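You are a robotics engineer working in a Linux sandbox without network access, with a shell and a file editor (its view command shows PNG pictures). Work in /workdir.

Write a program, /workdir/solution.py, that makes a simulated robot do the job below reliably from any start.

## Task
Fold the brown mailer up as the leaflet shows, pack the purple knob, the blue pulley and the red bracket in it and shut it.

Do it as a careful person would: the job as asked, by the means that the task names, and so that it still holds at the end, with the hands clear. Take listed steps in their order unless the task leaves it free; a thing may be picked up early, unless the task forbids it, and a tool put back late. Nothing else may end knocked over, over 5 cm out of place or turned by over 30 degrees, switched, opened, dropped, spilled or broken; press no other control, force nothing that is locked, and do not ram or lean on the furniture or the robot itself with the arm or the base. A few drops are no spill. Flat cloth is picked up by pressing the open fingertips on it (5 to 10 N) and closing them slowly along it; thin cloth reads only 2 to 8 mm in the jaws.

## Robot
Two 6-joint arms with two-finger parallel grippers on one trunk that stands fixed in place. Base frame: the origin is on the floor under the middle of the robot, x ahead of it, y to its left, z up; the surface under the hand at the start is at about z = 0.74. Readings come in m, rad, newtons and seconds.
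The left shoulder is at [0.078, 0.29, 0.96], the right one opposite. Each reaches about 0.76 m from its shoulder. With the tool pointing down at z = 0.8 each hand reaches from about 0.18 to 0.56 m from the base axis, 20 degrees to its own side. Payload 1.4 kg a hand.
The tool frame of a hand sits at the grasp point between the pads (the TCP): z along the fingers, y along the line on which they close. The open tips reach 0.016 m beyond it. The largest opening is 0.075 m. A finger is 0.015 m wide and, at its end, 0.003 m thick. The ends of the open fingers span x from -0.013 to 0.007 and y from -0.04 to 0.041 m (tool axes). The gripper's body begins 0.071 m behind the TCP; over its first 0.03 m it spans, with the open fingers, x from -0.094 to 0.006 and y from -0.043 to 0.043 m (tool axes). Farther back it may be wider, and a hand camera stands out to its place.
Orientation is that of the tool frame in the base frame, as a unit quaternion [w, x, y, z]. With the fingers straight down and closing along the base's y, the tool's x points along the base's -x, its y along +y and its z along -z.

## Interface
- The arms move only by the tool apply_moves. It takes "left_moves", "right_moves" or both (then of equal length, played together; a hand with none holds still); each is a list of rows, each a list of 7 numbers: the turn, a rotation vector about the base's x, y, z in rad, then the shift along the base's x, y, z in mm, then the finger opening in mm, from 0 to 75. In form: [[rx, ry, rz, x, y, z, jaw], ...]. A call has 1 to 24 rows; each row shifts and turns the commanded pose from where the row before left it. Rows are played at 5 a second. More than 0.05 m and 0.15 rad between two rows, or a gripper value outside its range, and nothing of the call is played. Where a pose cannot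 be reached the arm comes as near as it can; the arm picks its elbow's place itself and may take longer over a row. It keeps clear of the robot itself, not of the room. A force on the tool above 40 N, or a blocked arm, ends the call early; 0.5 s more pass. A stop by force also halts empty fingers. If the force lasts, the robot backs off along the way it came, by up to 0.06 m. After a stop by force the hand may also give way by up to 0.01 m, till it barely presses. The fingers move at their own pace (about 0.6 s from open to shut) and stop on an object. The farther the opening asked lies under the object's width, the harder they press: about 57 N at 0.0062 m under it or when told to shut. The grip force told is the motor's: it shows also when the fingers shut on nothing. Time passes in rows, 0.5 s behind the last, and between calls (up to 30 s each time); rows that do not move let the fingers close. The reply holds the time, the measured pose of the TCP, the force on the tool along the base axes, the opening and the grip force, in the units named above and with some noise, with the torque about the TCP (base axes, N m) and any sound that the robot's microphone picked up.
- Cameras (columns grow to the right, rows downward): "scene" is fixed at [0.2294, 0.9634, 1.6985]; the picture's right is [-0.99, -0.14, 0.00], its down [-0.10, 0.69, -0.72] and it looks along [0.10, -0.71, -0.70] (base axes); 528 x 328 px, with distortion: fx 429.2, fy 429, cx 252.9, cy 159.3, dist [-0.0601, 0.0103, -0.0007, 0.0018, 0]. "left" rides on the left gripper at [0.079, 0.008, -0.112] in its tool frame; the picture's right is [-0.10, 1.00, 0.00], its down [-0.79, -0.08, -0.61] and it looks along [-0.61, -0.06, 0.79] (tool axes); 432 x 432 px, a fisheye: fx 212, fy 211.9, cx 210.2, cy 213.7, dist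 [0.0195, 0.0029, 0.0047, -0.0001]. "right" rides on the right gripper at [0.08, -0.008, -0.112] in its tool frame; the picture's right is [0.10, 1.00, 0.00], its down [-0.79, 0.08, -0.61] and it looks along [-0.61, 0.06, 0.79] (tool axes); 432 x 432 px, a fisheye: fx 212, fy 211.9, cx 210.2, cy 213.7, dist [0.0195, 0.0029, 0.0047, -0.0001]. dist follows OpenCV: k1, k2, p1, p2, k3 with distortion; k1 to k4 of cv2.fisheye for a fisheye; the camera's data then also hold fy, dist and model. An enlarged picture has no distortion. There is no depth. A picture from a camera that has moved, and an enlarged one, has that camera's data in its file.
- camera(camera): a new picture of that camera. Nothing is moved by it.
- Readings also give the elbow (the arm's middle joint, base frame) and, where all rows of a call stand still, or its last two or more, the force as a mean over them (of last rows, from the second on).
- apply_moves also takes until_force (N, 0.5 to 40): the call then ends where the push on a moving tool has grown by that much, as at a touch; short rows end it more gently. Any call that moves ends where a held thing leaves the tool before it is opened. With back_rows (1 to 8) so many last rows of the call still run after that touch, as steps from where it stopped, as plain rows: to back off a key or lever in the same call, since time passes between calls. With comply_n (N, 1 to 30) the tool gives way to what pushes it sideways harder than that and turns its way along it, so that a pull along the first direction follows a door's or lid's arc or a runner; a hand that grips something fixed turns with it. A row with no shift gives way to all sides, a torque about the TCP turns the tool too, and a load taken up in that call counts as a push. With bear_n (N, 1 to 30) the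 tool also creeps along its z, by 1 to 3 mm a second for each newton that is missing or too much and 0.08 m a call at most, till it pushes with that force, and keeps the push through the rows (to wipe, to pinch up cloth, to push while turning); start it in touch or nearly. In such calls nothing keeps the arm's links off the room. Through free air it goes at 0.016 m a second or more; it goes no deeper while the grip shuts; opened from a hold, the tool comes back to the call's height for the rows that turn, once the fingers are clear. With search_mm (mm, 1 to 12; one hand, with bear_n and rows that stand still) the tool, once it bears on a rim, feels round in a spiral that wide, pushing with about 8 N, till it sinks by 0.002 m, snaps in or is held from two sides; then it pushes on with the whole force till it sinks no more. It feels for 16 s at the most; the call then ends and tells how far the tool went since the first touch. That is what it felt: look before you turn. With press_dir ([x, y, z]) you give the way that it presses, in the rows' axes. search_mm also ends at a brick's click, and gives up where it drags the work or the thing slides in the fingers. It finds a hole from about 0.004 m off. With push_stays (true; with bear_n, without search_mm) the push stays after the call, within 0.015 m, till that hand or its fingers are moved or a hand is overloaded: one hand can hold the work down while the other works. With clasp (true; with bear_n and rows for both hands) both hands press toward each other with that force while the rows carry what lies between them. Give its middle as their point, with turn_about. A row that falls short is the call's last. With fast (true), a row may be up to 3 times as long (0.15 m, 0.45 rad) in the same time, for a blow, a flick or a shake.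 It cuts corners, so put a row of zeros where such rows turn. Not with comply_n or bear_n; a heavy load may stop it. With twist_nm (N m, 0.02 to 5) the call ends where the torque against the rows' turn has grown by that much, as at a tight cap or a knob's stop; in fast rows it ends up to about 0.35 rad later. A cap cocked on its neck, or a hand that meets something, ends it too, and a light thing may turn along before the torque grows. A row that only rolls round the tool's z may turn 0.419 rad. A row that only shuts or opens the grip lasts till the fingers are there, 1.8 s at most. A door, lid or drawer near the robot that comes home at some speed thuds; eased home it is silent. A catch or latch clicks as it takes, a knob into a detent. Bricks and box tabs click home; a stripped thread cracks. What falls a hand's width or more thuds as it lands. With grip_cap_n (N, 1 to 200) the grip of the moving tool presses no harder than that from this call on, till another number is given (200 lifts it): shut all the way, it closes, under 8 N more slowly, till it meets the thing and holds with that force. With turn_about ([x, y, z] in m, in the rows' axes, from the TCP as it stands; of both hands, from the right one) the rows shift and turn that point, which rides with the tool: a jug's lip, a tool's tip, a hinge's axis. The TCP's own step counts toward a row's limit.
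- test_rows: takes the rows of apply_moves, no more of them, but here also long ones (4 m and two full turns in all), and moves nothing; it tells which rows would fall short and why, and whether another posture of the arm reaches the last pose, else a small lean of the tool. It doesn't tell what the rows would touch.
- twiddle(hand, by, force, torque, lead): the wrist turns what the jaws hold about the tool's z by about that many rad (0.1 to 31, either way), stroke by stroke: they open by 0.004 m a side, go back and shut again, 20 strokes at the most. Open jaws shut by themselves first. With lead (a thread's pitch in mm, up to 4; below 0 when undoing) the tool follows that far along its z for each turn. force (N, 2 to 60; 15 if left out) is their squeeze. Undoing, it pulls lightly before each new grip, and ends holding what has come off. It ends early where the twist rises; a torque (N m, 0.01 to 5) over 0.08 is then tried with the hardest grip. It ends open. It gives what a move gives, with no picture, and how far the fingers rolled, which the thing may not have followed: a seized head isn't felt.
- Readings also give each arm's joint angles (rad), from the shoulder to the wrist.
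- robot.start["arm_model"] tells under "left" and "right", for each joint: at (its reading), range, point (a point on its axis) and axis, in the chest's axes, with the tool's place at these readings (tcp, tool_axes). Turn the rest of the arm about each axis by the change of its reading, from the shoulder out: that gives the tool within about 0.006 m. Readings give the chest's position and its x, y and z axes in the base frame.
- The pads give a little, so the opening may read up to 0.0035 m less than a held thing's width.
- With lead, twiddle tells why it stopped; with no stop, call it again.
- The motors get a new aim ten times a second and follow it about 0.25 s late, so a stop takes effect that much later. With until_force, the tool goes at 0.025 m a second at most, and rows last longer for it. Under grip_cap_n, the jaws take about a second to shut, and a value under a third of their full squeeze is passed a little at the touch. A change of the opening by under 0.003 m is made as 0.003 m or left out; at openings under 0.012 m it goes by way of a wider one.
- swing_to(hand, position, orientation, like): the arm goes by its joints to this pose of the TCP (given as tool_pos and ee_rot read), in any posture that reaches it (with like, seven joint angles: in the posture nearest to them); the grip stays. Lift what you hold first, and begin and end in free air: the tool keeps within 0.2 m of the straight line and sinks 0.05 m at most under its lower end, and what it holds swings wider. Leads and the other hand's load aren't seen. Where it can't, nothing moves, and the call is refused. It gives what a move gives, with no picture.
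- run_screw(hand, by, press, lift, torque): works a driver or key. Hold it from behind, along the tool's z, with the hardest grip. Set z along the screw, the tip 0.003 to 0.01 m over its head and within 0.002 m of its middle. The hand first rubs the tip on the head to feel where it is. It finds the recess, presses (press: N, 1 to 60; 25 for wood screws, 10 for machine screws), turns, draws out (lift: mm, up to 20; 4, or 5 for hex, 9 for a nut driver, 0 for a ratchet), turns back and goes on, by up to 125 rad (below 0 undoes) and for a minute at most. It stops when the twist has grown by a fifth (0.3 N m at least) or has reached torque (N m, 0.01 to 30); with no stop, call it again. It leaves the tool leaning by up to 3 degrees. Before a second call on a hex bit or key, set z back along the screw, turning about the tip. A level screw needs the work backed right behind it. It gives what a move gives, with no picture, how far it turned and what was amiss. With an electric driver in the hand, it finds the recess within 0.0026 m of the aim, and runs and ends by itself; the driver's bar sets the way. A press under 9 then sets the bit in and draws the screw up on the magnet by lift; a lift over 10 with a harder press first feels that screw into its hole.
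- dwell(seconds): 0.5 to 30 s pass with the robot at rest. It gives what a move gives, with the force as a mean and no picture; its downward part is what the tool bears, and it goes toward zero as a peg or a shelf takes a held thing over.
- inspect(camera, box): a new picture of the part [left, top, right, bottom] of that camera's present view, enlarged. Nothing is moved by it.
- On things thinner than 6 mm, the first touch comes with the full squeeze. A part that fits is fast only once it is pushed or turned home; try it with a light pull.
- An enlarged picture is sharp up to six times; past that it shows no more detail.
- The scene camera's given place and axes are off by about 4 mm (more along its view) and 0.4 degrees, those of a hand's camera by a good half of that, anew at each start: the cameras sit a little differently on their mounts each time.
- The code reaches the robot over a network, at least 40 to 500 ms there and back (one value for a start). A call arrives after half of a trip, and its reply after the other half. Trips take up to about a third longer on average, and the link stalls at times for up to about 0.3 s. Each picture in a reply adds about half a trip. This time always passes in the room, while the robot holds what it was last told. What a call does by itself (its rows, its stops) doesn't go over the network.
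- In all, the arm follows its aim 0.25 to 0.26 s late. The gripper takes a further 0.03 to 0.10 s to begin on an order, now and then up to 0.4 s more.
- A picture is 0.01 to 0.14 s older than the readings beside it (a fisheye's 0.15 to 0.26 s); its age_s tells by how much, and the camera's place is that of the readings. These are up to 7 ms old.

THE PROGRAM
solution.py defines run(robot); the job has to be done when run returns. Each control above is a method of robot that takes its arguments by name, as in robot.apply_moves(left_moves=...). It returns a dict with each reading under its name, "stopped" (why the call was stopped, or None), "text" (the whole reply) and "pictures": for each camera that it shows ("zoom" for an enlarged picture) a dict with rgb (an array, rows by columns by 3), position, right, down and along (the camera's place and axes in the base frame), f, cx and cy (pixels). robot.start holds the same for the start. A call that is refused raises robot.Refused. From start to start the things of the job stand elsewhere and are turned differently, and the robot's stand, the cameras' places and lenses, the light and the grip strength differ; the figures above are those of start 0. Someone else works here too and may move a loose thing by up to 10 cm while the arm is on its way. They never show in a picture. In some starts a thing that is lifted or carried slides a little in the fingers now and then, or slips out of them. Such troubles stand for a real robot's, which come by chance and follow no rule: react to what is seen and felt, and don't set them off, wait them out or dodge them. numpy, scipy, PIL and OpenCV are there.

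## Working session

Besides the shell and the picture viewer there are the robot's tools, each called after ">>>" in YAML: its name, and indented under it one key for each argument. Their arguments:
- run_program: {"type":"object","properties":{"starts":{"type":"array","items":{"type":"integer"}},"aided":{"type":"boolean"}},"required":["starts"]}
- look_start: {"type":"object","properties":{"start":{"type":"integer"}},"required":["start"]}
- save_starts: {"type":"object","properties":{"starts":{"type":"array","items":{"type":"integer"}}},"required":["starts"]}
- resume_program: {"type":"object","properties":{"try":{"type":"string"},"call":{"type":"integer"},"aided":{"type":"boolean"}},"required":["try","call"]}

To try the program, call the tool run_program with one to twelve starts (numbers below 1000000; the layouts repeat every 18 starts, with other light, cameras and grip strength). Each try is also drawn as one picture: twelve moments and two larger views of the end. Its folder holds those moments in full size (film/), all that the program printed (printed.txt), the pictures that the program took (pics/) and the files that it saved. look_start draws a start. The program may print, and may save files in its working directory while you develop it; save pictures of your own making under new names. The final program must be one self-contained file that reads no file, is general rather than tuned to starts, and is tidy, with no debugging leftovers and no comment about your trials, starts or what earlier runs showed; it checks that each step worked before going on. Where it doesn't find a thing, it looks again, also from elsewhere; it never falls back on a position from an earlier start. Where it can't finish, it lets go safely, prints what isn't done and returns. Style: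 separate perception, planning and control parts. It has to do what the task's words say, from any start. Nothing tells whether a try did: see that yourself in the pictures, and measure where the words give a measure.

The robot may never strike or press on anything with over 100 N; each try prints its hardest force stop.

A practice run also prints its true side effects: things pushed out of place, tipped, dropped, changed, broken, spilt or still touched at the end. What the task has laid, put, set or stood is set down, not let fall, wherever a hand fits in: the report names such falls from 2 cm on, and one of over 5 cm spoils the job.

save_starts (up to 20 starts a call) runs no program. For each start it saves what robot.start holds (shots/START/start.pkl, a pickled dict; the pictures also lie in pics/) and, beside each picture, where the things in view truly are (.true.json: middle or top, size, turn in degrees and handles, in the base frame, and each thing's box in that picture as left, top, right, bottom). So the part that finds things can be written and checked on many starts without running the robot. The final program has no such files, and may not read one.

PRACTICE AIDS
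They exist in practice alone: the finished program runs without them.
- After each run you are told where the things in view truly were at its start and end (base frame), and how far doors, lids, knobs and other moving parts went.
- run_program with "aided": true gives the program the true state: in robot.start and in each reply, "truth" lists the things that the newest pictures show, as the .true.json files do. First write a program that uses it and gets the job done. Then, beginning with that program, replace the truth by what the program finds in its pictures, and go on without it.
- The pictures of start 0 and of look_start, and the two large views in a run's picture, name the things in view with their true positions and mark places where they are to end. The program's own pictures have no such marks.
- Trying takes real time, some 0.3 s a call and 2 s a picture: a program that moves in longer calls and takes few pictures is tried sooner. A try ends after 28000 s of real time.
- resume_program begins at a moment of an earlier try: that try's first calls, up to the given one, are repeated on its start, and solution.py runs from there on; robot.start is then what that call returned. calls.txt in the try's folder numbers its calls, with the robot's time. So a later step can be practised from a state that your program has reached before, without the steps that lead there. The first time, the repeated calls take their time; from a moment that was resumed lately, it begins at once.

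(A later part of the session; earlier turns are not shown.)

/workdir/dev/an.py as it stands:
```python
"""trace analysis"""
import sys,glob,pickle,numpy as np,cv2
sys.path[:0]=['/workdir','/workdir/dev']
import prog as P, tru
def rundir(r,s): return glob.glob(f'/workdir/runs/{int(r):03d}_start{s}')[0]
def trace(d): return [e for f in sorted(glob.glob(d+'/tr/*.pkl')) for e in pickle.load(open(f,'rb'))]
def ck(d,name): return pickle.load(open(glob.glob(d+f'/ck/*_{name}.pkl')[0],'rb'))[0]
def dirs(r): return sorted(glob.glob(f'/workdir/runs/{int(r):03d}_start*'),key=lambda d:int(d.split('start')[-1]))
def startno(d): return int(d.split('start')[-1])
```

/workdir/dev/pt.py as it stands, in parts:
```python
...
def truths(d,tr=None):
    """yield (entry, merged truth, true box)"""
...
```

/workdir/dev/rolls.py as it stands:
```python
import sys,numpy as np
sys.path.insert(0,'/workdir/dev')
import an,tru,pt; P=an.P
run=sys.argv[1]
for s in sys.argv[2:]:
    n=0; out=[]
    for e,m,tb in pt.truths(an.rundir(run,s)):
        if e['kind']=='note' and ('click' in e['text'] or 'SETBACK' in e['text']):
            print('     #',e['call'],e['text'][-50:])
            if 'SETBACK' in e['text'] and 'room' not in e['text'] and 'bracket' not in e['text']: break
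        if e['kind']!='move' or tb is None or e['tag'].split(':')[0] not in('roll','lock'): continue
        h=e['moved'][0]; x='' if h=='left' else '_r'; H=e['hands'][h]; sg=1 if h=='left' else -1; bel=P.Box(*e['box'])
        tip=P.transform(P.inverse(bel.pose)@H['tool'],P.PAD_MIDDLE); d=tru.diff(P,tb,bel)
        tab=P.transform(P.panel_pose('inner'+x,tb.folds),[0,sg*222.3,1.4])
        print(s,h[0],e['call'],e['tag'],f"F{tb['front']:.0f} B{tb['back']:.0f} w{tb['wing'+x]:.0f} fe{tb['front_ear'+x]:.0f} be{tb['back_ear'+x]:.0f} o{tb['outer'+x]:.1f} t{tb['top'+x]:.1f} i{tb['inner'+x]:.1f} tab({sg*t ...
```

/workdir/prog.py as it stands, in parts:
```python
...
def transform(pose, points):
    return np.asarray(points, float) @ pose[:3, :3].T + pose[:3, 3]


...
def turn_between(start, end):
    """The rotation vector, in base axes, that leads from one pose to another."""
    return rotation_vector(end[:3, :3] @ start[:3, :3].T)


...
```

```bash
cd /workdir; python3 dev/rolls.py 65 0 6 17 1 10 | cut -c1-170 | awk '/roll:24[45]/{next}1' | head -120
```

```text
0 l 181 roll:1721 F90 B87 w3 fe93 be89 o84.5 t6.7 i5.8 tab(96.5,124.7) tip(-24,101,111) dv-4 w0.0
0 l 183 roll:1722 F90 B87 w3 fe93 be90 o89.9 t80.2 i12.2 tab(32.6,58.3) tip(-23,78,51) dv-5 w64.3
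0 l 185 roll:1725 F90 B87 w3 fe90 be90 o88.8 t98.1 i53.0 tab(63.2,7.4) tip(-23,87,28) dv-4 w28.6
0 l 187 roll:1732 F90 B87 w3 fe90 be90 o89.4 t98.2 i59.6 tab(69.4,4.0) tip(-24,85,5) dv-5 w34.0
0 l 189 roll:1733 F90 B87 w3 fe90 be90 o90.1 t68.0 i112.1 tab(92.3,2.7) tip(-22,95,6) dv-6 w8.5
0 l 191 roll:1736 F90 B86 w3 fe90 be90 o90.0 t69.2 i109.6 tab(90.9,2.6) tip(-25,94,5) dv-6 w10.2
0 l 193 roll:1737 F90 B87 w3 fe90 be90 o89.9 t69.3 i109.5 tab(90.9,2.6) tip(-28,96,78) dv-6 w30.3
0 l 195 lock:1747 F90 B86 w3 fe90 be90 o89.8 t69.8 i108.9 tab(90.8,2.5) tip(-13,95,60) dv-6 w0.0
0 l 197 lock:1748 F90 B87 w3 fe90 be90 o89.8 t69.5 i109.1 tab(90.7,2.6) tip(-11,93,86) dv-6 w0.0
0 l 199 lock:1747 F90 B87 w3 fe90 be90 o89.8 t69.9 i108.6 tab(90.6,2.5) tip(-38,95,60) dv-6 w0.0
0 l 201 lock:1748 F91 B86 w3 fe90 be90 o89.8 t69.6 i108.8 tab(90.5,2.6) tip(-36,92,85) dv-6 w0.0
0 l 203 lock:1747 F90 B86 w3 fe90 be90 o89.8 t69.9 i108.4 tab(90.3,2.5) tip(4,94,59) dv-6 w0.0
0 l 205 lock:1748 F91 B86 w3 fe90 be90 o89.8 t69.7 i108.6 tab(90.4,2.5) tip(6,92,86) dv-6 w0.0
     # 205 Setback('the tabs of the left wall did not click')
6 r 179 roll:1721 F90 B89 w0 fe97 be89 o84.7 t6.3 i5.5 tab(96.8,124.8) tip(-23,101,107) dv4 w0.0
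6 r 181 roll:1722 F90 B89 w0 fe97 be90 o89.9 t80.7 i12.1 tab(32.7,57.8) tip(-23,80,50) dv4 w64.5
6 r 183 roll:1725 F90 B89 w0 fe91 be90 o88.9 t98.3 i50.7 tab(61.4,8.4) tip(-23,85,27) dv4 w29.8
6 r 185 roll:1732 F90 B89 w0 fe91 be90 o89.2 t98.3 i58.2 tab(68.2,4.6) tip(-23,83,3) dv4 w33.8
6 r 187 roll:1733 F90 B87 w0 fe90 be90 o90.0 t70.2 i109.9 tab(92.2,2.4) tip(-20,94,5) dv3 w8.4
6 r 189 roll:1736 F90 B87 w0 fe90 be90 o89.9 t69.3 i109.3 tab(90.7,2.6) tip(-23,93,3) dv3 w10.3
6 r 191 roll:1737 F90 B87 w0 fe90 be90 o89.9 t69.4 i109.3 tab(90.8,2.6) tip(-28,95,75) dv3 w30.2
6 r 193 lock:1747 F90 B87 w0 fe90 be90 o89.8 t69.8 i108.7 tab(90.6,2.5) tip(-12,96,56) dv3 w0.0
6 r 195 lock:1748 F90 B87 w0 fe90 be90 o89.8 t69.6 i108.8 tab(90.5,2.6) tip(-11,95,81) dv3 w0.0
6 r 197 lock:1747 F90 B87 w0 fe90 be90 o89.8 t69.9 i108.4 tab(90.3,2.5) tip(-37,96,56) dv3 w0.0
6 r 199 lock:1748 F90 B87 w0 fe90 be90 o89.8 t69.7 i108.5 tab(90.3,2.5) tip(-34,93,82) dv3 w0.0
6 r 201 lock:1747 F90 B87 w0 fe90 be90 o89.8 t70.1 i108.0 tab(90.1,2.5) tip(4,95,56) dv3 w0.0
6 r 203 lock:1748 F90 B87 w0 fe90 be90 o89.8 t69.8 i108.2 tab(90.0,2.5) tip(6,94,82) dv3 w0.0
     # 203 etback('the tabs of the right wall did not click')
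17 l 155 roll:1721 F91 B91 w-0 fe93 be90 o84.4 t6.5 i5.6 tab(97.2,124.7) tip(-23,102,109) dv8 w0.0
17 l 157 roll:1722 F91 B91 w-0 fe93 be90 o90.2 t82.4 i11.8 tab(32.4,55.8) tip(-23,81,50) dv8 w64.2
17 l 159 roll:1725 F91 B91 w-0 fe90 be90 o88.8 t96.8 i56.4 tab(65.1,6.5) tip(-21,88,28) dv8 w30.0
17 l 161 roll:1732 F91 B91 w-0 fe90 be90 o89.1 t97.9 i58.7 tab(68.3,4.6) tip(-23,83,4) dv8 w33.8
17 l 163 roll:1733 F91 B91 w-0 fe90 be90 o90.0 t68.9 i111.2 tab(92.2,2.6) tip(-20,95,6) dv7 w8.4
17 l 165 roll:1736 F91 B91 w-0 fe90 be90 o89.9 t76.3 i103.7 tab(91.9,1.8) tip(-23,95,5) dv8 w9.5
17 l 167 roll:1737 F91 B91 w-0 fe90 be90 o89.7 t77.1 i102.0 tab(90.9,1.7) tip(-29,95,75) dv8 w30.4
     # 169 apply_moves stop None heard click, click 
17 l 169 lock:1747 F91 B90 w-0 fe90 be90 o89.6 t80.5 i98.7 tab(91.0,1.3) tip(-11,97,57) dv8 w0.0
17 l 171 lock:1748 F91 B90 w-0 fe90 be90 o89.6 t80.5 i98.7 tab(91.0,1.3) tip(-10,92,86) dv8 w0.0
17 r 208 roll:1721 F90 B90 w0 fe97 be99 o83.6 t6.9 i6.1 tab(97.9,124.6) tip(-24,101,109) dv-9 w0.0
17 r 210 roll:1722 F90 B90 w0 fe97 be99 o90.6 t83.9 i11.7 tab(32.2,53.7) tip(-23,81,49) dv-9 w63.8
17 r 212 roll:1725 F90 B90 w0 fe94 be94 o90.5 t98.7 i51.5 tab(62.3,6.7) tip(-21,86,27) dv-9 w30.8
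17 r 214 roll:1732 F90 B90 w0 fe93 be94 o90.3 t98.7 i56.9 tab(67.3,4.3) tip(-23,83,6) dv-9 w33.8
17 r 216 roll:1733 F90 B91 w0 fe90 be90 o90.0 t68.7 i111.4 tab(92.3,2.6) tip(-21,93,7) dv-12 w8.4
17 r 218 roll:1736 F90 B91 w0 fe90 be90 o89.9 t69.3 i109.5 tab(90.9,2.6) tip(-23,93,6) dv-12 w10.3
17 r 220 roll:1737 F89 B91 w0 fe90 be90 o89.9 t69.3 i109.4 tab(90.8,2.6) tip(-28,95,76) dv-12 w30.0
17 r 222 lock:1747 F89 B91 w0 fe90 be90 o89.9 t69.8 i108.8 tab(90.7,2.5) tip(-12,95,60) dv-12 w0.0
17 r 224 lock:1748 F89 B91 w0 fe90 be90 o89.9 t69.5 i109.0 tab(90.6,2.5) tip(-11,93,84) dv-12 w0.0
17 r 226 lock:1747 F90 B91 w0 fe90 be90 o89.8 t69.9 i108.5 tab(90.5,2.5) tip(-36,97,60) dv-12 w0.0
17 r 228 lock:1748 F90 B91 w0 fe90 be90 o89.8 t69.6 i108.7 tab(90.4,2.6) tip(-36,94,86) dv-12 w0.0
17 r 230 lock:1747 F89 B91 w0 fe90 be90 o89.8 t70.0 i108.3 tab(90.3,2.5) tip(3,97,60) dv-12 w0.0
17 r 232 lock:1748 F89 B91 w0 fe90 be90 o89.8 t69.7 i108.4 tab(90.1,2.6) tip(7,92,84) dv-12 w0.0
     # 232 etback('the tabs of the right wall did not click')
1 r 179 roll:1721 F91 B89 w5 fe96 be92 o85.5 t6.7 i5.8 tab(94.4,124.6) tip(-22,102,112) dv1 w0.0
1 r 181 roll:1722 F91 B89 w5 fe96 be92 o90.5 t83.4 i11.9 tab(32.2,54.2) tip(-23,81,49) dv1 w64.6
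1 r 183 roll:1725 F91 B89 w5 fe93 be91 o89.2 t97.8 i50.9 tab(61.0,8.5) tip(-23,88,28) dv1 w30.8
1 r 185 roll:1732 F91 B89 w5 fe93 be91 o90.4 t98.8 i56.7 tab(67.2,4.3) tip(-24,86,5) dv1 w34.0
1 r 187 roll:1733 F91 B88 w5 fe90 be90 o90.1 t72.5 i107.7 tab(92.2,2.2) tip(-22,97,6) dv0 w8.5
     # 189 apply_moves stop None heard click, click 
1 r 189 roll:1736 F91 B88 w5 fe90 be90 o89.9 t80.0 i100.3 tab(92.1,1.4) tip(-24,98,5) dv0 w9.4
1 r 191 roll:1737 F91 B88 w5 fe90 be90 o89.6 t80.1 i99.1 tab(91.0,1.4) tip(-27,95,77) dv0 w30.4
1 r 193 lock:1747 F91 B88 w5 fe90 be90 o89.6 t80.1 i99.1 tab(91.0,1.4) tip(-13,96,59) dv0 w0.0
1 r 195 lock:1748 F91 B88 w5 fe90 be90 o89.6 t80.1 i99.1 tab(91.0,1.4) tip(-12,93,82) dv0 w0.0
1 r 197 lock:1747 F91 B88 w5 fe90 be90 o89.6 t80.1 i99.1 tab(91.0,1.4) tip(-37,95,60) dv0 w0.0
1 r 199 lock:1748 F91 B88 w5 fe90 be90 o89.6 t80.1 i99.1 tab(91.0,1.4) tip(-35,92,84) dv0 w0.0
1 r 201 lock:1747 F91 B88 w5 fe90 be90 o89.6 t80.1 i99.1 tab(91.0,1.4) tip(6,96,59) dv0 w0.0
1 r 203 lock:1748 F91 B88 w5 fe90 be90 o89.6 t80.1 i99.1 tab(91.0,1.4) tip(10,93,86) dv0 w0.0
     # 203 etback('the tabs of the right wall did not click')
     # 68 hand missed the red bracket: it closed to 0.0 mm')
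10 r 206 roll:1721 F90 B89 w4 fe90 be93 o84.9 t6.6 i5.7 tab(95.9,124.7) tip(-23,102,107) dv3 w0.0
10 r 208 roll:1722 F90 B89 w4 fe90 be93 o88.4 t85.5 i11.5 tab(34.3,54.6) tip(-22,81,48) dv3 w64.1
10 r 210 roll:1725 F90 B89 w4 fe90 be90 o88.8 t98.3 i51.8 tab(62.3,7.9) tip(-22,87,28) dv3 w29.0
10 r 212 roll:1732 F90 B89 w4 fe90 be90 o90.0 t98.8 i57.0 tab(67.5,4.4) tip(-22,84,4) dv3 w33.9
10 r 214 roll:1733 F90 B89 w4 fe90 be90 o90.0 t70.0 i110.2 tab(92.3,2.5) tip(-19,95,6) dv1 w8.4
10 r 216 roll:1736 F90 B89 w4 fe90 be90 o89.8 t77.1 i103.2 tab(92.2,1.7) tip(-21,95,4) dv1 w9.3
10 r 218 roll:1737 F90 B89 w4 fe90 be90 o89.6 t77.8 i101.3 tab(90.9,1.7) tip(-28,96,75) dv1 w30.4
     # 220 apply_moves stop None heard click, click 
10 r 220 lock:1747 F90 B89 w4 fe90 be90 o89.6 t80.4 i98.8 tab(91.0,1.4) tip(-10,96,57) dv1 w0.0
10 r 222 lock:1748 F90 B89 w4 fe90 be90 o89.6 t80.4 i98.8 tab(91.0,1.4) tip(-10,97,80) dv1 w0.0
10 l 259 roll:1721 F90 B89 w0 fe97 be98 o83.8 t6.8 i6.0 tab(97.7,124.7) tip(-25,102,108) dv-2 w0.0
10 l 261 roll:1722 F89 B89 w0 fe97 be98 o90.6 t84.4 i11.7 tab(32.2,53.2) tip(-23,81,49) dv-2 w63.8
10 l 263 roll:1725 F90 B90 w0 fe94 be94 o90.5 t99.1 i50.6 tab(61.8,6.9) tip(-22,85,27) dv-2 w29.6
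10 l 265 roll:1732 F90 B90 w0 fe93 be93 o90.2 t98.7 i57.1 tab(67.5,4.3) tip(-23,83,5) dv-2 w33.6
10 l 267 roll:1733 F89 B90 w0 fe90 be90 o90.0 t69.3 i110.9 tab(92.3,2.5) tip(-20,94,7) dv-5 w8.4
10 l 269 roll:1736 F89 B90 w0 fe90 be90 o89.8 t76.4 i103.8 tab(92.1,1.8) tip(-22,94,6) dv-5 w9.3
10 l 271 roll:1737 F89 B90 w0 fe90 be90 o89.7 t77.4 i101.7 tab(90.9,1.7) tip(-28,95,76) dv-5 w30.2
     # 273 apply_moves stop None heard click, click 
10 l 273 lock:1747 F89 B90 w0 fe90 be90 o89.6 t80.5 i98.7 tab(91.0,1.3) tip(-13,94,59) dv-5 w0.0
10 l 275 lock:1748 F89 B90 w0 fe90 be90 o89.6 t80.5 i98.7 tab(91.0,1.3) tip(-12,94,84) dv-5 w0.0
```

```bash
cd /workdir; python3 dev/pt.py 65 12 150 200 B,L,w,wR,o,oR | cut -c1-200 | head -40; for s in 17 10 1 2 5 9; do python3 dev/pt.py 65 $s 100 300 B,L | grep 'roll:1721' | cut -c1-110; done
```

```text
150 228s get_under_flap:1693 T(407,-59,1) d[-1,7,0,-1,-1,1] F63 B78/75 L0 w3 wR0 o0 oR1 fe95/90 be92 beR-11/-22 |L e-3,2,-4 r1 w0.0 |R e2,0,2 r1 w2.6
152 229s get_under_flap:1694 T(413,-57,1) d[11,9,2,1,0,0] F86/81 B78/75 L0 w3 wR0 o19/28 oR1 t8/0 i7/0 beR-15/-22 |L e-5,2,-4 r2 w0.0 |R e4,0,0 r2 w2.6
154 231s fold_first:1771 T(414,-57,0) d[11,9,0,0,0,0] F91 B79/75 L-0 w4 wR0 o39/46 oR1 |L e-2,0,-1 r1 w0.0 |R e3,1,0 r1 w2.6
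156 235s fold_first:1773 T(413,-58,1) d[11,8,0,0,0,0] B78/75 L-0 w4 wR0 o16 oR1 t1 i1 |L e0,-2,1 r0 w0.0 |R e3,1,0 r1 w2.6
158 238s nudge_back:1705 T(414,-58,1) d[11,9,0,0,0,0] B78/75 L0 w4 wR0 o16 oR1 |L e1,-1,1 r1 w0.0 |R e3,1,0 r1 w2.6
160 241s nudge_back:1706 T(413,-57,1) d[11,9,0,0,0,0] B92/88 L4/1 w5 wR0 o16 oR1 |L e-5,0,-4 r1 w0.0 |R e3,1,0 r1 w2.6
162 243s nudge_back:1707 T(413,-57,1) d[10,9,0,0,0,1] B91/85 L1 w5 wR0 o16 oR1 |L e3,2,5 r1 w0.0 |R e3,1,0 r1 w2.6
164 246s set_back_upright:1714 T(413,-57,1) d[11,9,0,0,0,1] B91/85 L1 w5 wR0 o16 oR1 |L e0,1,-1 r0 w0.0 |R e3,1,0 r1 w2.6
165 246s LOOK set_back_upright:1714 T(413,-57,1) d[8,6,0,0,0,0] B91 L1 w5 wR0 o16 oR1 fe95/90 fit 174 0.97
167 252s fold_first:1776 T(413,-57,1) d[8,6,0,0,0,0] B91 L1 w5 wR0 o23/17 oR1 |L e0,2,-1 r1 w0.0 |R e4,1,0 r1 w2.6
169 256s roll:1721 T(413,-57,1) d[8,6,0,0,0,0] B79/90 L-0 w12/6 wR0 o86/90 oR1 t5/0 |L e1,0,1 r0 w0.0 |R e4,1,0 r1 w2.6
171 258s roll:1722 T(413,-57,1) d[8,6,0,0,0,0] B81/90 L1 w12/6 wR0 o91 oR1 t74/90 i20/0 be99/90 |L e-2,0,-1 r1 w64.1 |R e4,1,0 r1 w2.6
173 261s roll:1725 T(413,-57,1) d[8,6,0,0,0,0] B82/90 L0 w12/6 wR0 o89 oR1 t69/90 i83/60 be90 |L e1,2,4 r1 w30.4 |R e4,1,0 r1 w2.6
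175 263s roll:1732 T(413,-57,1) d[8,6,0,0,0,0] B83/90 L1 w12/6 wR0 o90 oR1 t72/90 |L e1,1,0 r0 w32.8 |R e4,1,0 r1 w2.6
177 265s roll:1733 T(413,-59,1) d[8,5,0,0,0,0] B83/90 L0 w12/6 wR0 o90 oR1 t68/75 i112/105 fe90 |L e4,1,0 r1 w8.4 |R e3,0,0 r1 w2.6
179 268s roll:1736 T(413,-59,1) d[7,5,0,0,0,0] B83/90 L0 w12/6 wR0 o90 oR1 |L e1,0,0 r0 w9.0 |R e3,0,0 r1 w2.6
181 270s roll:1737 T(413,-59,1) d[7,5,0,0,0,0] B83/90 L0 w12/6 wR0 o62/90 oR1 t40/75 i67/105 |L e-1,3,-2 r1 w29.9 |R e3,0,0 r1 w2.6
183 275s lock:1747 T(413,-59,1) d[7,5,0,0,0,0] B85/90 L0 w12/6 wR0 o45/90 oR1 t45/75 i76/105 be82/90 |L e-5,4,-4 r1 w0.0 |R e3,0,0 r1 w2.6
185 277s lock:1748 T(413,-59,1) d[7,5,0,0,0,0] B85/90 L0 w12/6 wR0 o45/90 oR1 t39/75 i64/105 |L e1,3,-1 r0 w0.0 |R e3,0,0 r1 w2.6
187 280s lock:1747 T(413,-59,1) d[7,5,0,0,0,0] B86/90 L1 w12/6 wR0 o43/90 oR1 t45/75 i77/105 |L e-5,2,-5 r1 w0.0 |R e3,0,0 r1 w2.6
189 282s lock:1748 T(413,-59,1) d[7,5,0,0,0,0] B86/90 L1 w12/6 wR0 o44/90 oR1 t39/75 i64/105 |L e1,1,-1 r1 w0.0 |R e3,0,0 r1 w2.6
191 285s lock:1747 T(413,-59,1) d[7,5,0,0,0,0] B87 L0 w12/6 wR0 o41/90 oR1 t44/75 i79/105 |L e-7,0,-5 r2 w0.0 |R e3,0,0 r1 w2.6
193 287s lock:1748 T(413,-59,1) d[7,5,0,0,0,0] B87 L0 w12/6 wR0 o42/90 oR1 t39/75 i64/105 |L e0,1,-1 r0 w0.0 |R e3,0,0 r1 w2.6
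   # 193 SETBACK Setback('the tabs of the left wall did not click')
195 289s withdraw:1372 T(413,-59,1) d[7,5,0,0,0,0] B87 L0 w12/6 wR0 o42/90 oR1 |L e-1,2,2 r0 w29.9
197 291s withdraw:1372 T(428,-56,4) d[23,7,0,0,0,3] F53/90 B86/90 L0 w12/6 wR0 o42/90 oR1 |R e-1,-2,1 r0 w30.2
199 294s recover:2116 T(428,-56,3) d[23,7,0,0,0,3] B86/90 L0 w12/6 wR0 o42/90 oR1 |L e0,0,0 r0 w29.9 |R e-2,-1,-2 r0 w30.2
155 245s roll:1721 T(401,-96,-1) d[-4,8,0,0,0,0] B91 L1 o84/90 t6/0 i6/0 |L e-1,-1,1 r1 w0.0 |R e2,0,0 r1 w2.7
208 335s roll:1721 T(391,8,-0) d[-2,9,2,-1,0,0] B90 L1 oR84/90 |L e-4,-1,-3 r1 w8.7 |R e-2,1,1 r0 w0.0
275 440s roll:1721 T(391,12,-0) d[-8,2,0,0,0,-3] B90 L1 |L e-4,3,-3 r1 w8.7 |R e0,5,4 r1 w0.0
206 299s roll:1721 T(417,114,-1) d[12,-3,0,0,0,0] B89 L1 oR85/90 tR7/0 iR6/0 |L e2,0,0 r1 w2.6 |R e-1,0,-1 r0 
259 383s roll:1721 T(409,15,-0) d[11,-2,2,1,0,0] B89 L2 o84/90 |L e-3,0,0 r1 w0.0 |R e-2,2,-2 r1 w8.7
179 300s roll:1721 T(399,5,-1) d[-2,-1,0,0,0,0] B89 L-0 oR86/90 tR7/0 iR6/0 |L e1,0,0 r0 w2.5 |R e0,0,4 r0 w0.
260 440s roll:1721 T(405,12,2) d[-2,3,0,0,0,-1] B91/87 L1/7 |L e1,0,0 r0 w2.3 |R e0,4,6 r1 w0.0
179 276s roll:1721 T(407,-28,-1) d[4,6,0,0,0,0] B88 L-0 oR85/90 tR7/0 iR6/0 |L e4,-2,0 r1 w2.4 |R e1,1,1 r1 w0
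260 403s roll:1721 T(408,-18,2) d[5,9,0,0,0,0] B91/86 L1/9 |L e0,2,0 r1 w2.1 |R e2,4,4 r2 w0.0
182 285s roll:1721 T(397,-24,-1) d[5,-5,0,0,0,-1] B88/93 L-0/-7 oR85/90 tR6/0 iR6/0 |L e3,0,0 r1 w2.2 |R e0,3,
235 378s roll:1721 T(402,-123,-2) d[9,-6,2,1,0,-2] B88 L-0/-4 o84/90 |L e-2,-1,0 r0 w0.0 |R e0,3,-2 r1 w8.5
170 295s roll:1721 T(405,10,-0) d[0,11,0,0,0,0] B86 L1 o85/90 t7/0 i6/0 |L e2,-2,2 r1 w0.0 |R e4,1,0 r1 w2.5
223 393s roll:1721 T(397,73,0) d[7,9,2,-1,0,1] B88 L1 oR86/90 |L e-3,-1,-3 r1 w8.6 |R e-2,1,0 r0 w0.0
```

```bash
cd /workdir; cat > dev/q1.py <<'E'
import sys,numpy as np
sys.path.insert(0,'/workdir/dev')
import an,tru,pt; P=an.P
for s in sys.argv[2:]:
    rows=[]
    for e,m,tb in pt.truths(an.rundir(sys.argv[1],s)):
        if e['kind']=='move' and e['tag'].startswith('crease_back') and tb is not None:
            h=[n for n,H in e['hands'].items() if H['hold']=='wing']
            if not h: continue
            H=e['hands'][h[0]]
            if tb['back']>132: 
                er=P.transform(H['tool'],[0,0,16])-P.transform(H['aim'],[0,0,16])
                rows.append(f"{s}{h[0][0]} {e['call']} B{tb['back']:.0f} L{tb['lid']:.0f} q{np.degrees(H['joints']).round().astype(int)} F{np.linalg.norm(H['force']):.0f} e{er.round()} r{np.degrees(np.linalg.norm(P.turn_between(H['tool'],H['aim']))):.1f} tcp{H['tool'][:3,3].round()}")
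        if e['kind']=='look' and e['tag'].startswith('crease_back'): rows.append(f"   rest B{tb['back']:.0f}"); break
    print('\n'.join(rows[-5:]))
E
python3 dev/q1.py 65 13 0 12 17 9 10 1 2 5 6
```

```text
13r 112 B136 L-3 q[ 15  27 155 -52  42 -68] F4 e[-2.  0. -4.] r0.5 tcp[ 368. -119.  822.]
13r 114 B137 L-2 q[ 15  28 156 -55  41 -71] F3 e[-4.  3. -1.] r0.8 tcp[ 363. -116.  820.]
13r 116 B139 L-0 q[ 16  33 158 -65  42 -72] F3 e[-3.  3.  0.] r1.1 tcp[ 358. -116.  816.]
13r 118 B142 L1 q[ 17  39 160 -77  44 -73] F5 e[-3.  3.  1.] r1.2 tcp[ 353. -116.  809.]
13r 120 B143 L5 q[ 17  41 160 -77  42 -81] F3 e[0. 0. 0.] r0.0 tcp[ 348. -113.  806.]
0l 108 B140 L-1 q[ 16  30 164 -74  41 -82] F8 e[-5. -2.  3.] r1.5 tcp[354. 125. 818.]
0l 110 B143 L0 q[ 17  37 166 -85  42 -83] F8 e[-4. -2.  4.] r1.3 tcp[350. 125. 813.]
0l 112 B146 L0 q[ 17  39 166 -86  42 -87] F10 e[-2. -1.  7.] r3.3 tcp[349. 125. 809.]
0l 115 B140 L-5 q[ 16  28 163 -69  40 -78] F5 e[-7. -3.  0.] r1.8 tcp[355. 124. 819.]
   rest B88
12l 96 B141 L-2 q[ 27  31 159 -77  51 -72] F8 e[-1.  1.  0.] r0.6 tcp[365.  70. 817.]
12l 98 B144 L-1 q[ 28  37 161 -86  53 -74] F7 e[0. 2. 2.] r0.5 tcp[362.  70. 811.]
12l 100 B147 L-2 q[ 28  37 161 -86  55 -77] F10 e[3. 2. 5.] r3.1 tcp[360.  71. 809.]
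12l 103 B142 L-6 q[ 27  30 158 -74  51 -68] F4 e[-3. -0. -3.] r0.9 tcp[366.  69. 817.]
   rest B89
17l 82 B140 L-1 q[ 37  33 155 -76  62 -63] F8 e[-3. -1.  2.] r1.2 tcp[363.  17. 817.]
17l 84 B144 L-1 q[ 38  39 156 -85  64 -64] F7 e[-2. -1.  3.] r1.0 tcp[359.  17. 811.]
17l 86 B147 L-1 q[ 39  40 157 -86  66 -68] F7 e[-0. -1.  6.] r2.4 tcp[357.  17. 808.]
17l 89 B142 L-6 q[ 36  32 154 -73  61 -60] F4 e[-5. -1. -2.] r1.5 tcp[365.  17. 817.]
   rest B90
9l 97 B138 L1 q[ 12  29 166 -76  38 -78] F7 e[-3. -1.  1.] r1.1 tcp[362. 123. 817.]
9l 99 B141 L2 q[ 12  36 167 -86  39 -79] F8 e[-1. -1.  3.] r1.2 tcp[359. 122. 813.]
9l 101 B143 L2 q[ 12  37 168 -86  39 -84] F10 e[ 1. -0.  7.] r3.6 tcp[357. 122. 810.]
9l 104 B139 L-3 q[ 12  27 165 -72  37 -74] F6 e[-6. -3. -2.] r1.7 tcp[362. 121. 818.]
   rest B88
10r 133 B140 L-2 q[ 38  34 150 -72  62 -64] F5 e[-3.  1.  0.] r1.4 tcp[358.  -8. 816.]
10r 135 B144 L-1 q[ 39  39 152 -81  65 -66] F6 e[-3.  1.  1.] r1.4 tcp[354.  -8. 810.]
10r 137 B147 L-0 q[ 40  43 152 -86  67 -68] F6 e[-2.  1.  3.] r1.4 tcp[351.  -9. 805.]
10r 140 B142 L-5 q[ 38  34 150 -70  62 -61] F3 e[-6.  2. -4.] r1.9 tcp[359.  -8. 816.]
   rest B89
1r 106 B140 L-1 q[ 17  30 164 -74  44 -81] F5 e[-1.  1.  1.] r0.8 tcp[ 364. -123.  817.]
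1r 108 B144 L-0 q[ 17  36 165 -85  45 -83] F5 e[-0.  1.  2.] r0.8 tcp[ 360. -124.  812.]
1r 110 B147 L-1 q[ 18  38 166 -86  45 -87] F9 e[2. 0. 5.] r3.2 tcp[ 358. -124.  808.]
1r 113 B141 L-5 q[ 16  28 163 -70  43 -78] F4 e[-4.  2. -2.] r1.7 tcp[ 364. -123.  818.]
   rest B89
2r 106 B140 L-0 q[  9  29 163 -67  39 -78] F7 e[-1.  0.  2.] r0.8 tcp[ 358. -155.  818.]
2r 108 B143 L0 q[  9  37 165 -80  40 -79] F8 e[ 1. -1.  3.] r0.8 tcp[ 354. -155.  813.]
2r 110 B146 L1 q[ 10  41 166 -86  40 -82] F9 e[ 3. -1.  5.] r1.4 tcp[ 352. -156.  808.]
2r 113 B140 L-4 q[  9  27 162 -63  39 -75] F4 e[-3.  0. -1.] r0.6 tcp[ 359. -155.  819.]
   rest B88
5r 109 B140 L-0 q[  7  29 161 -62  36 -89] F5 e[-2.  3.  0.] r1.0 tcp[ 364. -153.  814.]
5r 111 B143 L1 q[  7  36 163 -75  36 -90] F6 e[-1.  3.  2.] r1.2 tcp[ 359. -154.  809.]
5r 113 B146 L2 q[  7  43 164 -86  37 -91] F8 e[0. 2. 3.] r1.2 tcp[ 356. -154.  803.]
5r 116 B141 L-5 q[  7  27 161 -59  36 -86] F4 e[-5.  4. -2.] r1.3 tcp[ 363. -152.  816.]
   rest B88
6r 106 B140 L-1 q[ 35  31 161 -83  59 -68] F7 e[-5. -0. -1.] r1.6 tcp[360. -46. 815.]
6r 108 B143 L-1 q[ 36  33 162 -86  62 -71] F8 e[-3. -0.  1.] r2.6 tcp[356. -46. 810.]
6r 110 B146 L-2 q[ 37  35 162 -86  63 -74] F11 e[-1. -1.  4.] r5.1 tcp[354. -47. 807.]
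6r 113 B141 L-5 q[ 34  29 160 -79  60 -65] F5 e[-7.  1. -4.] r1.9 tcp[361. -45. 815.]
   rest B89
```

```bash
cd /workdir; grep -n "apply_moves\|grip_cap\|_moves" dev/ctl.py dev/mv.py dev/st*.py dev/fast.py dev/dry2.py | head -20; grep -l grip_cap runs/*/calls.txt | head; sed -n 1,80p dev/dry2.py
```

```text
dev/ctl.py:82:                    if h+'_moves' in kw: a.cmd=tool_read(r,h); a.qg=a.q.copy(); a.goal=a.true()
dev/ctl.py:102:            r=s.call('apply_moves',**{h+'_moves':v[k:k+24] for h,v in rows.items()},**opt)
dev/mv.py:97:                t=s.call('test_rows',**{h+'_moves':v[k:k+24] for h,v in rows.items()})['text']
dev/mv.py:99:            r=s.call('apply_moves',**{h+'_moves':v[k:k+24] for h,v in rows.items()},**opt)
dev/st5.py:35:    a=C.arm[h]; C.move({h:[Aim(a.goal,jaw,a.push,10)]},f'cap{n}',wait=wait,grip_cap_n=n)
"""kinematic dry run of prog.py's steps with clearances"""
import sys,os,pickle,importlib,numpy as np,cv2
sys.path[:0]=['/workdir','/workdir/dev']
import prog as P, fast, tru
from geo import app,inv
ROOM={0:(0,0),1:(0,-100),2:(50,-150),3:(100,-50),4:(0,-50),5:(50,-150),6:(50,0),7:(0,-100),8:(0,-50),9:(50,0),10:(0,50),11:(0,-100),12:(0,-50),13:(100,-50),14:(50,0),16:(0,0),17:(50,-100)}
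def room(s): return P.shift(*ROOM[s]) if s in ROOM else P.make_pose(P.rot_z(45),(0,0,0))@P.shift(50,-50)
SAMP={k:fast._samples(v.outline) for k,v in P.PANELS.items()}
LAB=np.concatenate([[k]*len(v) for k,v in SAMP.items()])
def cloud(box): return np.concatenate([app(box.panel(k),v) for k,v in SAMP.items()])
def allowed(tag,h):
    f=tag.split(':')[0]; a=['floor']; own=lambda *k:[h.own(x) for x in k]
    if h.hold: a+={'wing':own('wing'),'front wall':['front'],'side wall':own('inner','outer','top'),'lid':['lid']+own('wing')}.get(h.hold.thing,[])
    if f in('pry_wing','pinch_raised_wing'): a+=own('wing')+['lid']
    if f in('fork_front','fold_front','take_front_wall'): a+=['front']+own('wing')
    if f in('get_under_flap','roll','lock','take_side_wall','fold_first','slide_by_wall'): a+=own('inner','outer','top')
    if f in('hold_lid','bend_wing','nudge_back','bend_flaps'): a+=own('wing')+['lid']
    if f in('bend_tuck','shut'): a+=['lid','tuck']
    return a
class Robot:
    def __init__(s,start): s.start=pickle.load(open(f'/workdir/shots/{start}/start.pkl','rb'))
class DryDriver(P.Driver):
    def move(s,aims,wait=0):
        s.paths=paths=s._paths(aims,wait); s.orders={}
        for h,path in paths.items():
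            s.orders[h]=o=h.orders(path); h.aim,h.order=path[-1],o[-1]; h.joints=h.order.joints; h.width=max(h.aim.jaw,40 if h.hold and h.hold.thing in s.partnames else 8.4)
        s.rows+=len(path)+5; s.clicks+=1
    rows=0; partnames=[p.name for p in P.PARTS]
    def dwell(s,t): s.rows+=5*t
class DryBench(P.Bench):
    def __init__(s,start,quiet=False,stride=2):
        super().__init__(Robot(start)); s.driver=DryDriver(s.driver.robot); s.hands=s.driver.hands; s.start=start; s.quiet=quiet; s.stride=stride
        t=tru.start_truth(start); s.box=P.Box(tru.flat_box(P,t['brown mailer'])); s.pics=0; s.low=[]; s.worst={}; s.tag=''; s.frames=[]; s.lines=[]
        for p in P.PARTS: q=t[p.name]; s.parts[p.name]=P.on_table(1000*q['centre'][0],1000*q['centre'][1],q['yaw']+135)
    def look(s,hands,spread=P.ON_TABLE): s.pics+=len(hands); return []
    def confirm_hold(s,hand,thing,widths): hand.hold=P.Hold(thing,0,None); hand.width=40 if thing in s.parts else hand.width
    def move(s,aims,wait=0,pose=None,**folds):
        f=sys._getframe(1)
        while f.f_code.co_name in('move','bend','release','look_out'): f=f.f_back
        tag=f'{f.f_code.co_name}:{f.f_lineno}'; before=s.box; super().move(aims,wait,pose,**folds); after=s.box
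        if s.stride is None: return
        paths,orders=s.driver.paths,s.driver.orders; n=len(next(iter(paths.values()))); m={}; R=inv(room(s.start))
        for i in sorted(set(range(0,n-wait,s.stride))|{n-1}):
            w=min(1,(i+1)/(n-wait)); box=P.Box(P.blend(before.pose,after.pose,w),{k:before[k]+w*(after[k]-before[k]) for k in after.folds})
            Q=cloud(box); HS=[]; rep={}
            for h in s.hands:
                q,jaw=(orders[h][i].joints,paths[h][i].jaw) if h in paths else (h.order.joints,h.aim.jaw); T=h.arm.tool(q); jaw=max(jaw,40) if h.hold and h.hold.thing in s.parts else jaw; H=fast.Hand(h.name,T,jaw); H.pts=pts=H.points(); HS.append(H); c=h.name[0]
                if h not in paths and pose is None and not folds: continue
                rep[c+'.joint']=H.margin()
                if h in paths: rep[c+'.lean']=6-np.degrees(np.linalg.norm(P.turn_between(T,paths[h][i].pose)))-(0 if rep[c+'.joint']<4 else -9)
                for k,d in H.parts(Q).items():
                    if k in('f+','f-'): d=np.where(np.isin(LAB,allowed(tag,h)),99,d)
                    j=d.argmin(); rep[f'{c}.{k}/{LAB[j]}']=d[j]-1.4+(10 if k in('f+','f-') else 0)
                Z=app(inv(T),pts)[:,2]; rep[c+'.tbl']=pts[Z<-25,2].min()-740
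                rep[c+'.plat']=np.hypot(np.maximum(pts[:,0]-160,0),np.maximum(pts[:,2]-850,0)).min()-25
                r=app(R,pts); rep[c+'.driver']=fast.sd_cyl(r,(490,440,740),(490,440,875),18).min(); rep[c+'.gear']=fast.sd_box(r,(335,450),(-480,-278),(740,823)).min()
                for nm,M in s.parts.items():
                    if not(h.hold and h.hold.thing==nm) and tag.split(':')[0] not in('grip','set_down','put_aside'): rep[c+'.'+nm[0]+'part']=np.maximum(np.linalg.norm(pts[:,:2]-M[:2,3],axis=1)-26,pts[:,2]-760).min()
                s.low.append((tag,h.name,box.pose,pts[pts[:,2]<740+140]))
            for k,d in HS[0].parts(HS[1].pts).items(): rep['hh.'+k]=d.min()-4
            s.low.append((tag,'card',box.pose,Q[Q[:,2]<740+30]))
            r=app(R,Q); rep['card.gear']=fast.sd_box(r,(335,450),(-480,-278),(740,823)).min(); rep['card.plat']=np.hypot(np.maximum(Q[:,0]-160,0),np.maximum(787-Q[:,2],0)).min()
            for k,v in rep.items():
                if v<m.get(k,(1e9,))[0]: m[k]=(v,i)
            if tag in os.environ.get('V','').split(',') and i==n-1: s.render(tag,box,HS)
        best={}
        for k,(v,i) in sorted(m.items(),key=lambda t:t[1][0]):
            g=k[:2]+k.split('/')[-1] if '/' in k else k[:2] if k[:2]=='hh' else k
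            if v<(12 if k[:2]=='hh' else 3.5 if 'joint' in k else 3 if 'lean' in k else 7) and g not in best:
                best[g]=f'{k}:{v:.0f}@{i}'; kk=(tag,g)
                if v<s.worst.get(kk,(1e9,))[0]: s.worst[kk]=(v,k)
        if best:
            s.lines.append(f'{tag} n{n} '+' '.join(best.values()))
            if not s.quiet: print(s.lines[-1])
    def render(s,tag,box,HS,views=((180,5),(270,5),(180,89)),size=400):
        ims=[]; I=inv(P.laid_flat(box.pose))
        for az,el in views:
            V=np.array([[0,1,0],[0,0,-1],[-1,0,0]])@P.rot_y(el)@P.rot_z(-az); im=np.full((size,size,3),255,np.uint8); sc=size/640
            pr=lambda X:(app(I,X)-[0,0,130 if el<45 else 0])@V.T*sc+[size/2,size/2,0]
            Qs=[pr(L) for L in P.OUTLINE.polygons(box)]
```

```bash
cd /workdir; sed -n 86,112p dev/mv.py; grep -n "grip_cap" runs/04[78]*/calls.txt | head -5
```

```text
                C=a.kin.fk(np.clip(q+a.lag*a.dir+bias,*a.kin.rng.T))
                turn=vec(C[:3,:3]@a.cmd[:3,:3].T); sh=C[:3,3]-a.cmd[:3,3]
                k=min(1,0.148/max(np.linalg.norm(turn),1e-9),49.5/max(np.linalg.norm(sh),1e-9)); turn*=k; sh*=k
                a.cmd=pose(rotv(turn)@a.cmd[:3,:3],a.cmd[:3,3]+sh)
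                rows[h].append([*map(float,turn),*map(float,sh),float(jaw)])
            a.goal,a.jaw,a.push=p[-1]; a.qg=q
            if worst[0]>1: s.log('IK lean',h,worst) if s.robot else print('   IK lean',h,worst)
        if s.robot is None: s.clear(tag,Q,n,ang)
        s.ang={**s.ang,**ang}
        for k in range(0,n,24):
            if s.robot and any(np.any(a.push) for a in s.arm.values()):
                t=s.call('test_rows',**{h+'_moves':v[k:k+24] for h,v in rows.items()})['text']
                if 'fall short' in t: s.log('TEST',tag,t); raise RuntimeError(t)
            r=s.call('apply_moves',**{h+'_moves':v[k:k+24] for h,v in rows.items()},**opt)
            if 'out of reach' in r['text']: raise RuntimeError('out of reach')
            if r['stopped']: break
        if tag and s.robot: s.status(tag,*aims)
        return r
    def cloud(s,h,q,jaw):
        a=s.arm[h]; H=hand_points(jaw); A=app(a.base,arm_points(a.kin,q+a.off(q)))
        return np.concatenate([app(a.true(q),H),A]),np.r_[H[:,2],np.full(len(A),-300)]
    def clear(s,tag,Q,n,ang):
        from fast import Hand,report,brief
        m={}; old=dict(s.ang)
        for i in sorted(set(range(0,n,2))|{n-1}):
            A={**old,**{k:old.get(k,0)+(v-old.get(k,0))*(i+1)/n for k,v in ang.items()}}
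            HS=[Hand(h,s.arm[h].true(q),jaw) for h in HANDS for q,jaw in [Q[h][i] if h in Q else (s.arm[h].qg,s.arm[h].jaw)]]
```

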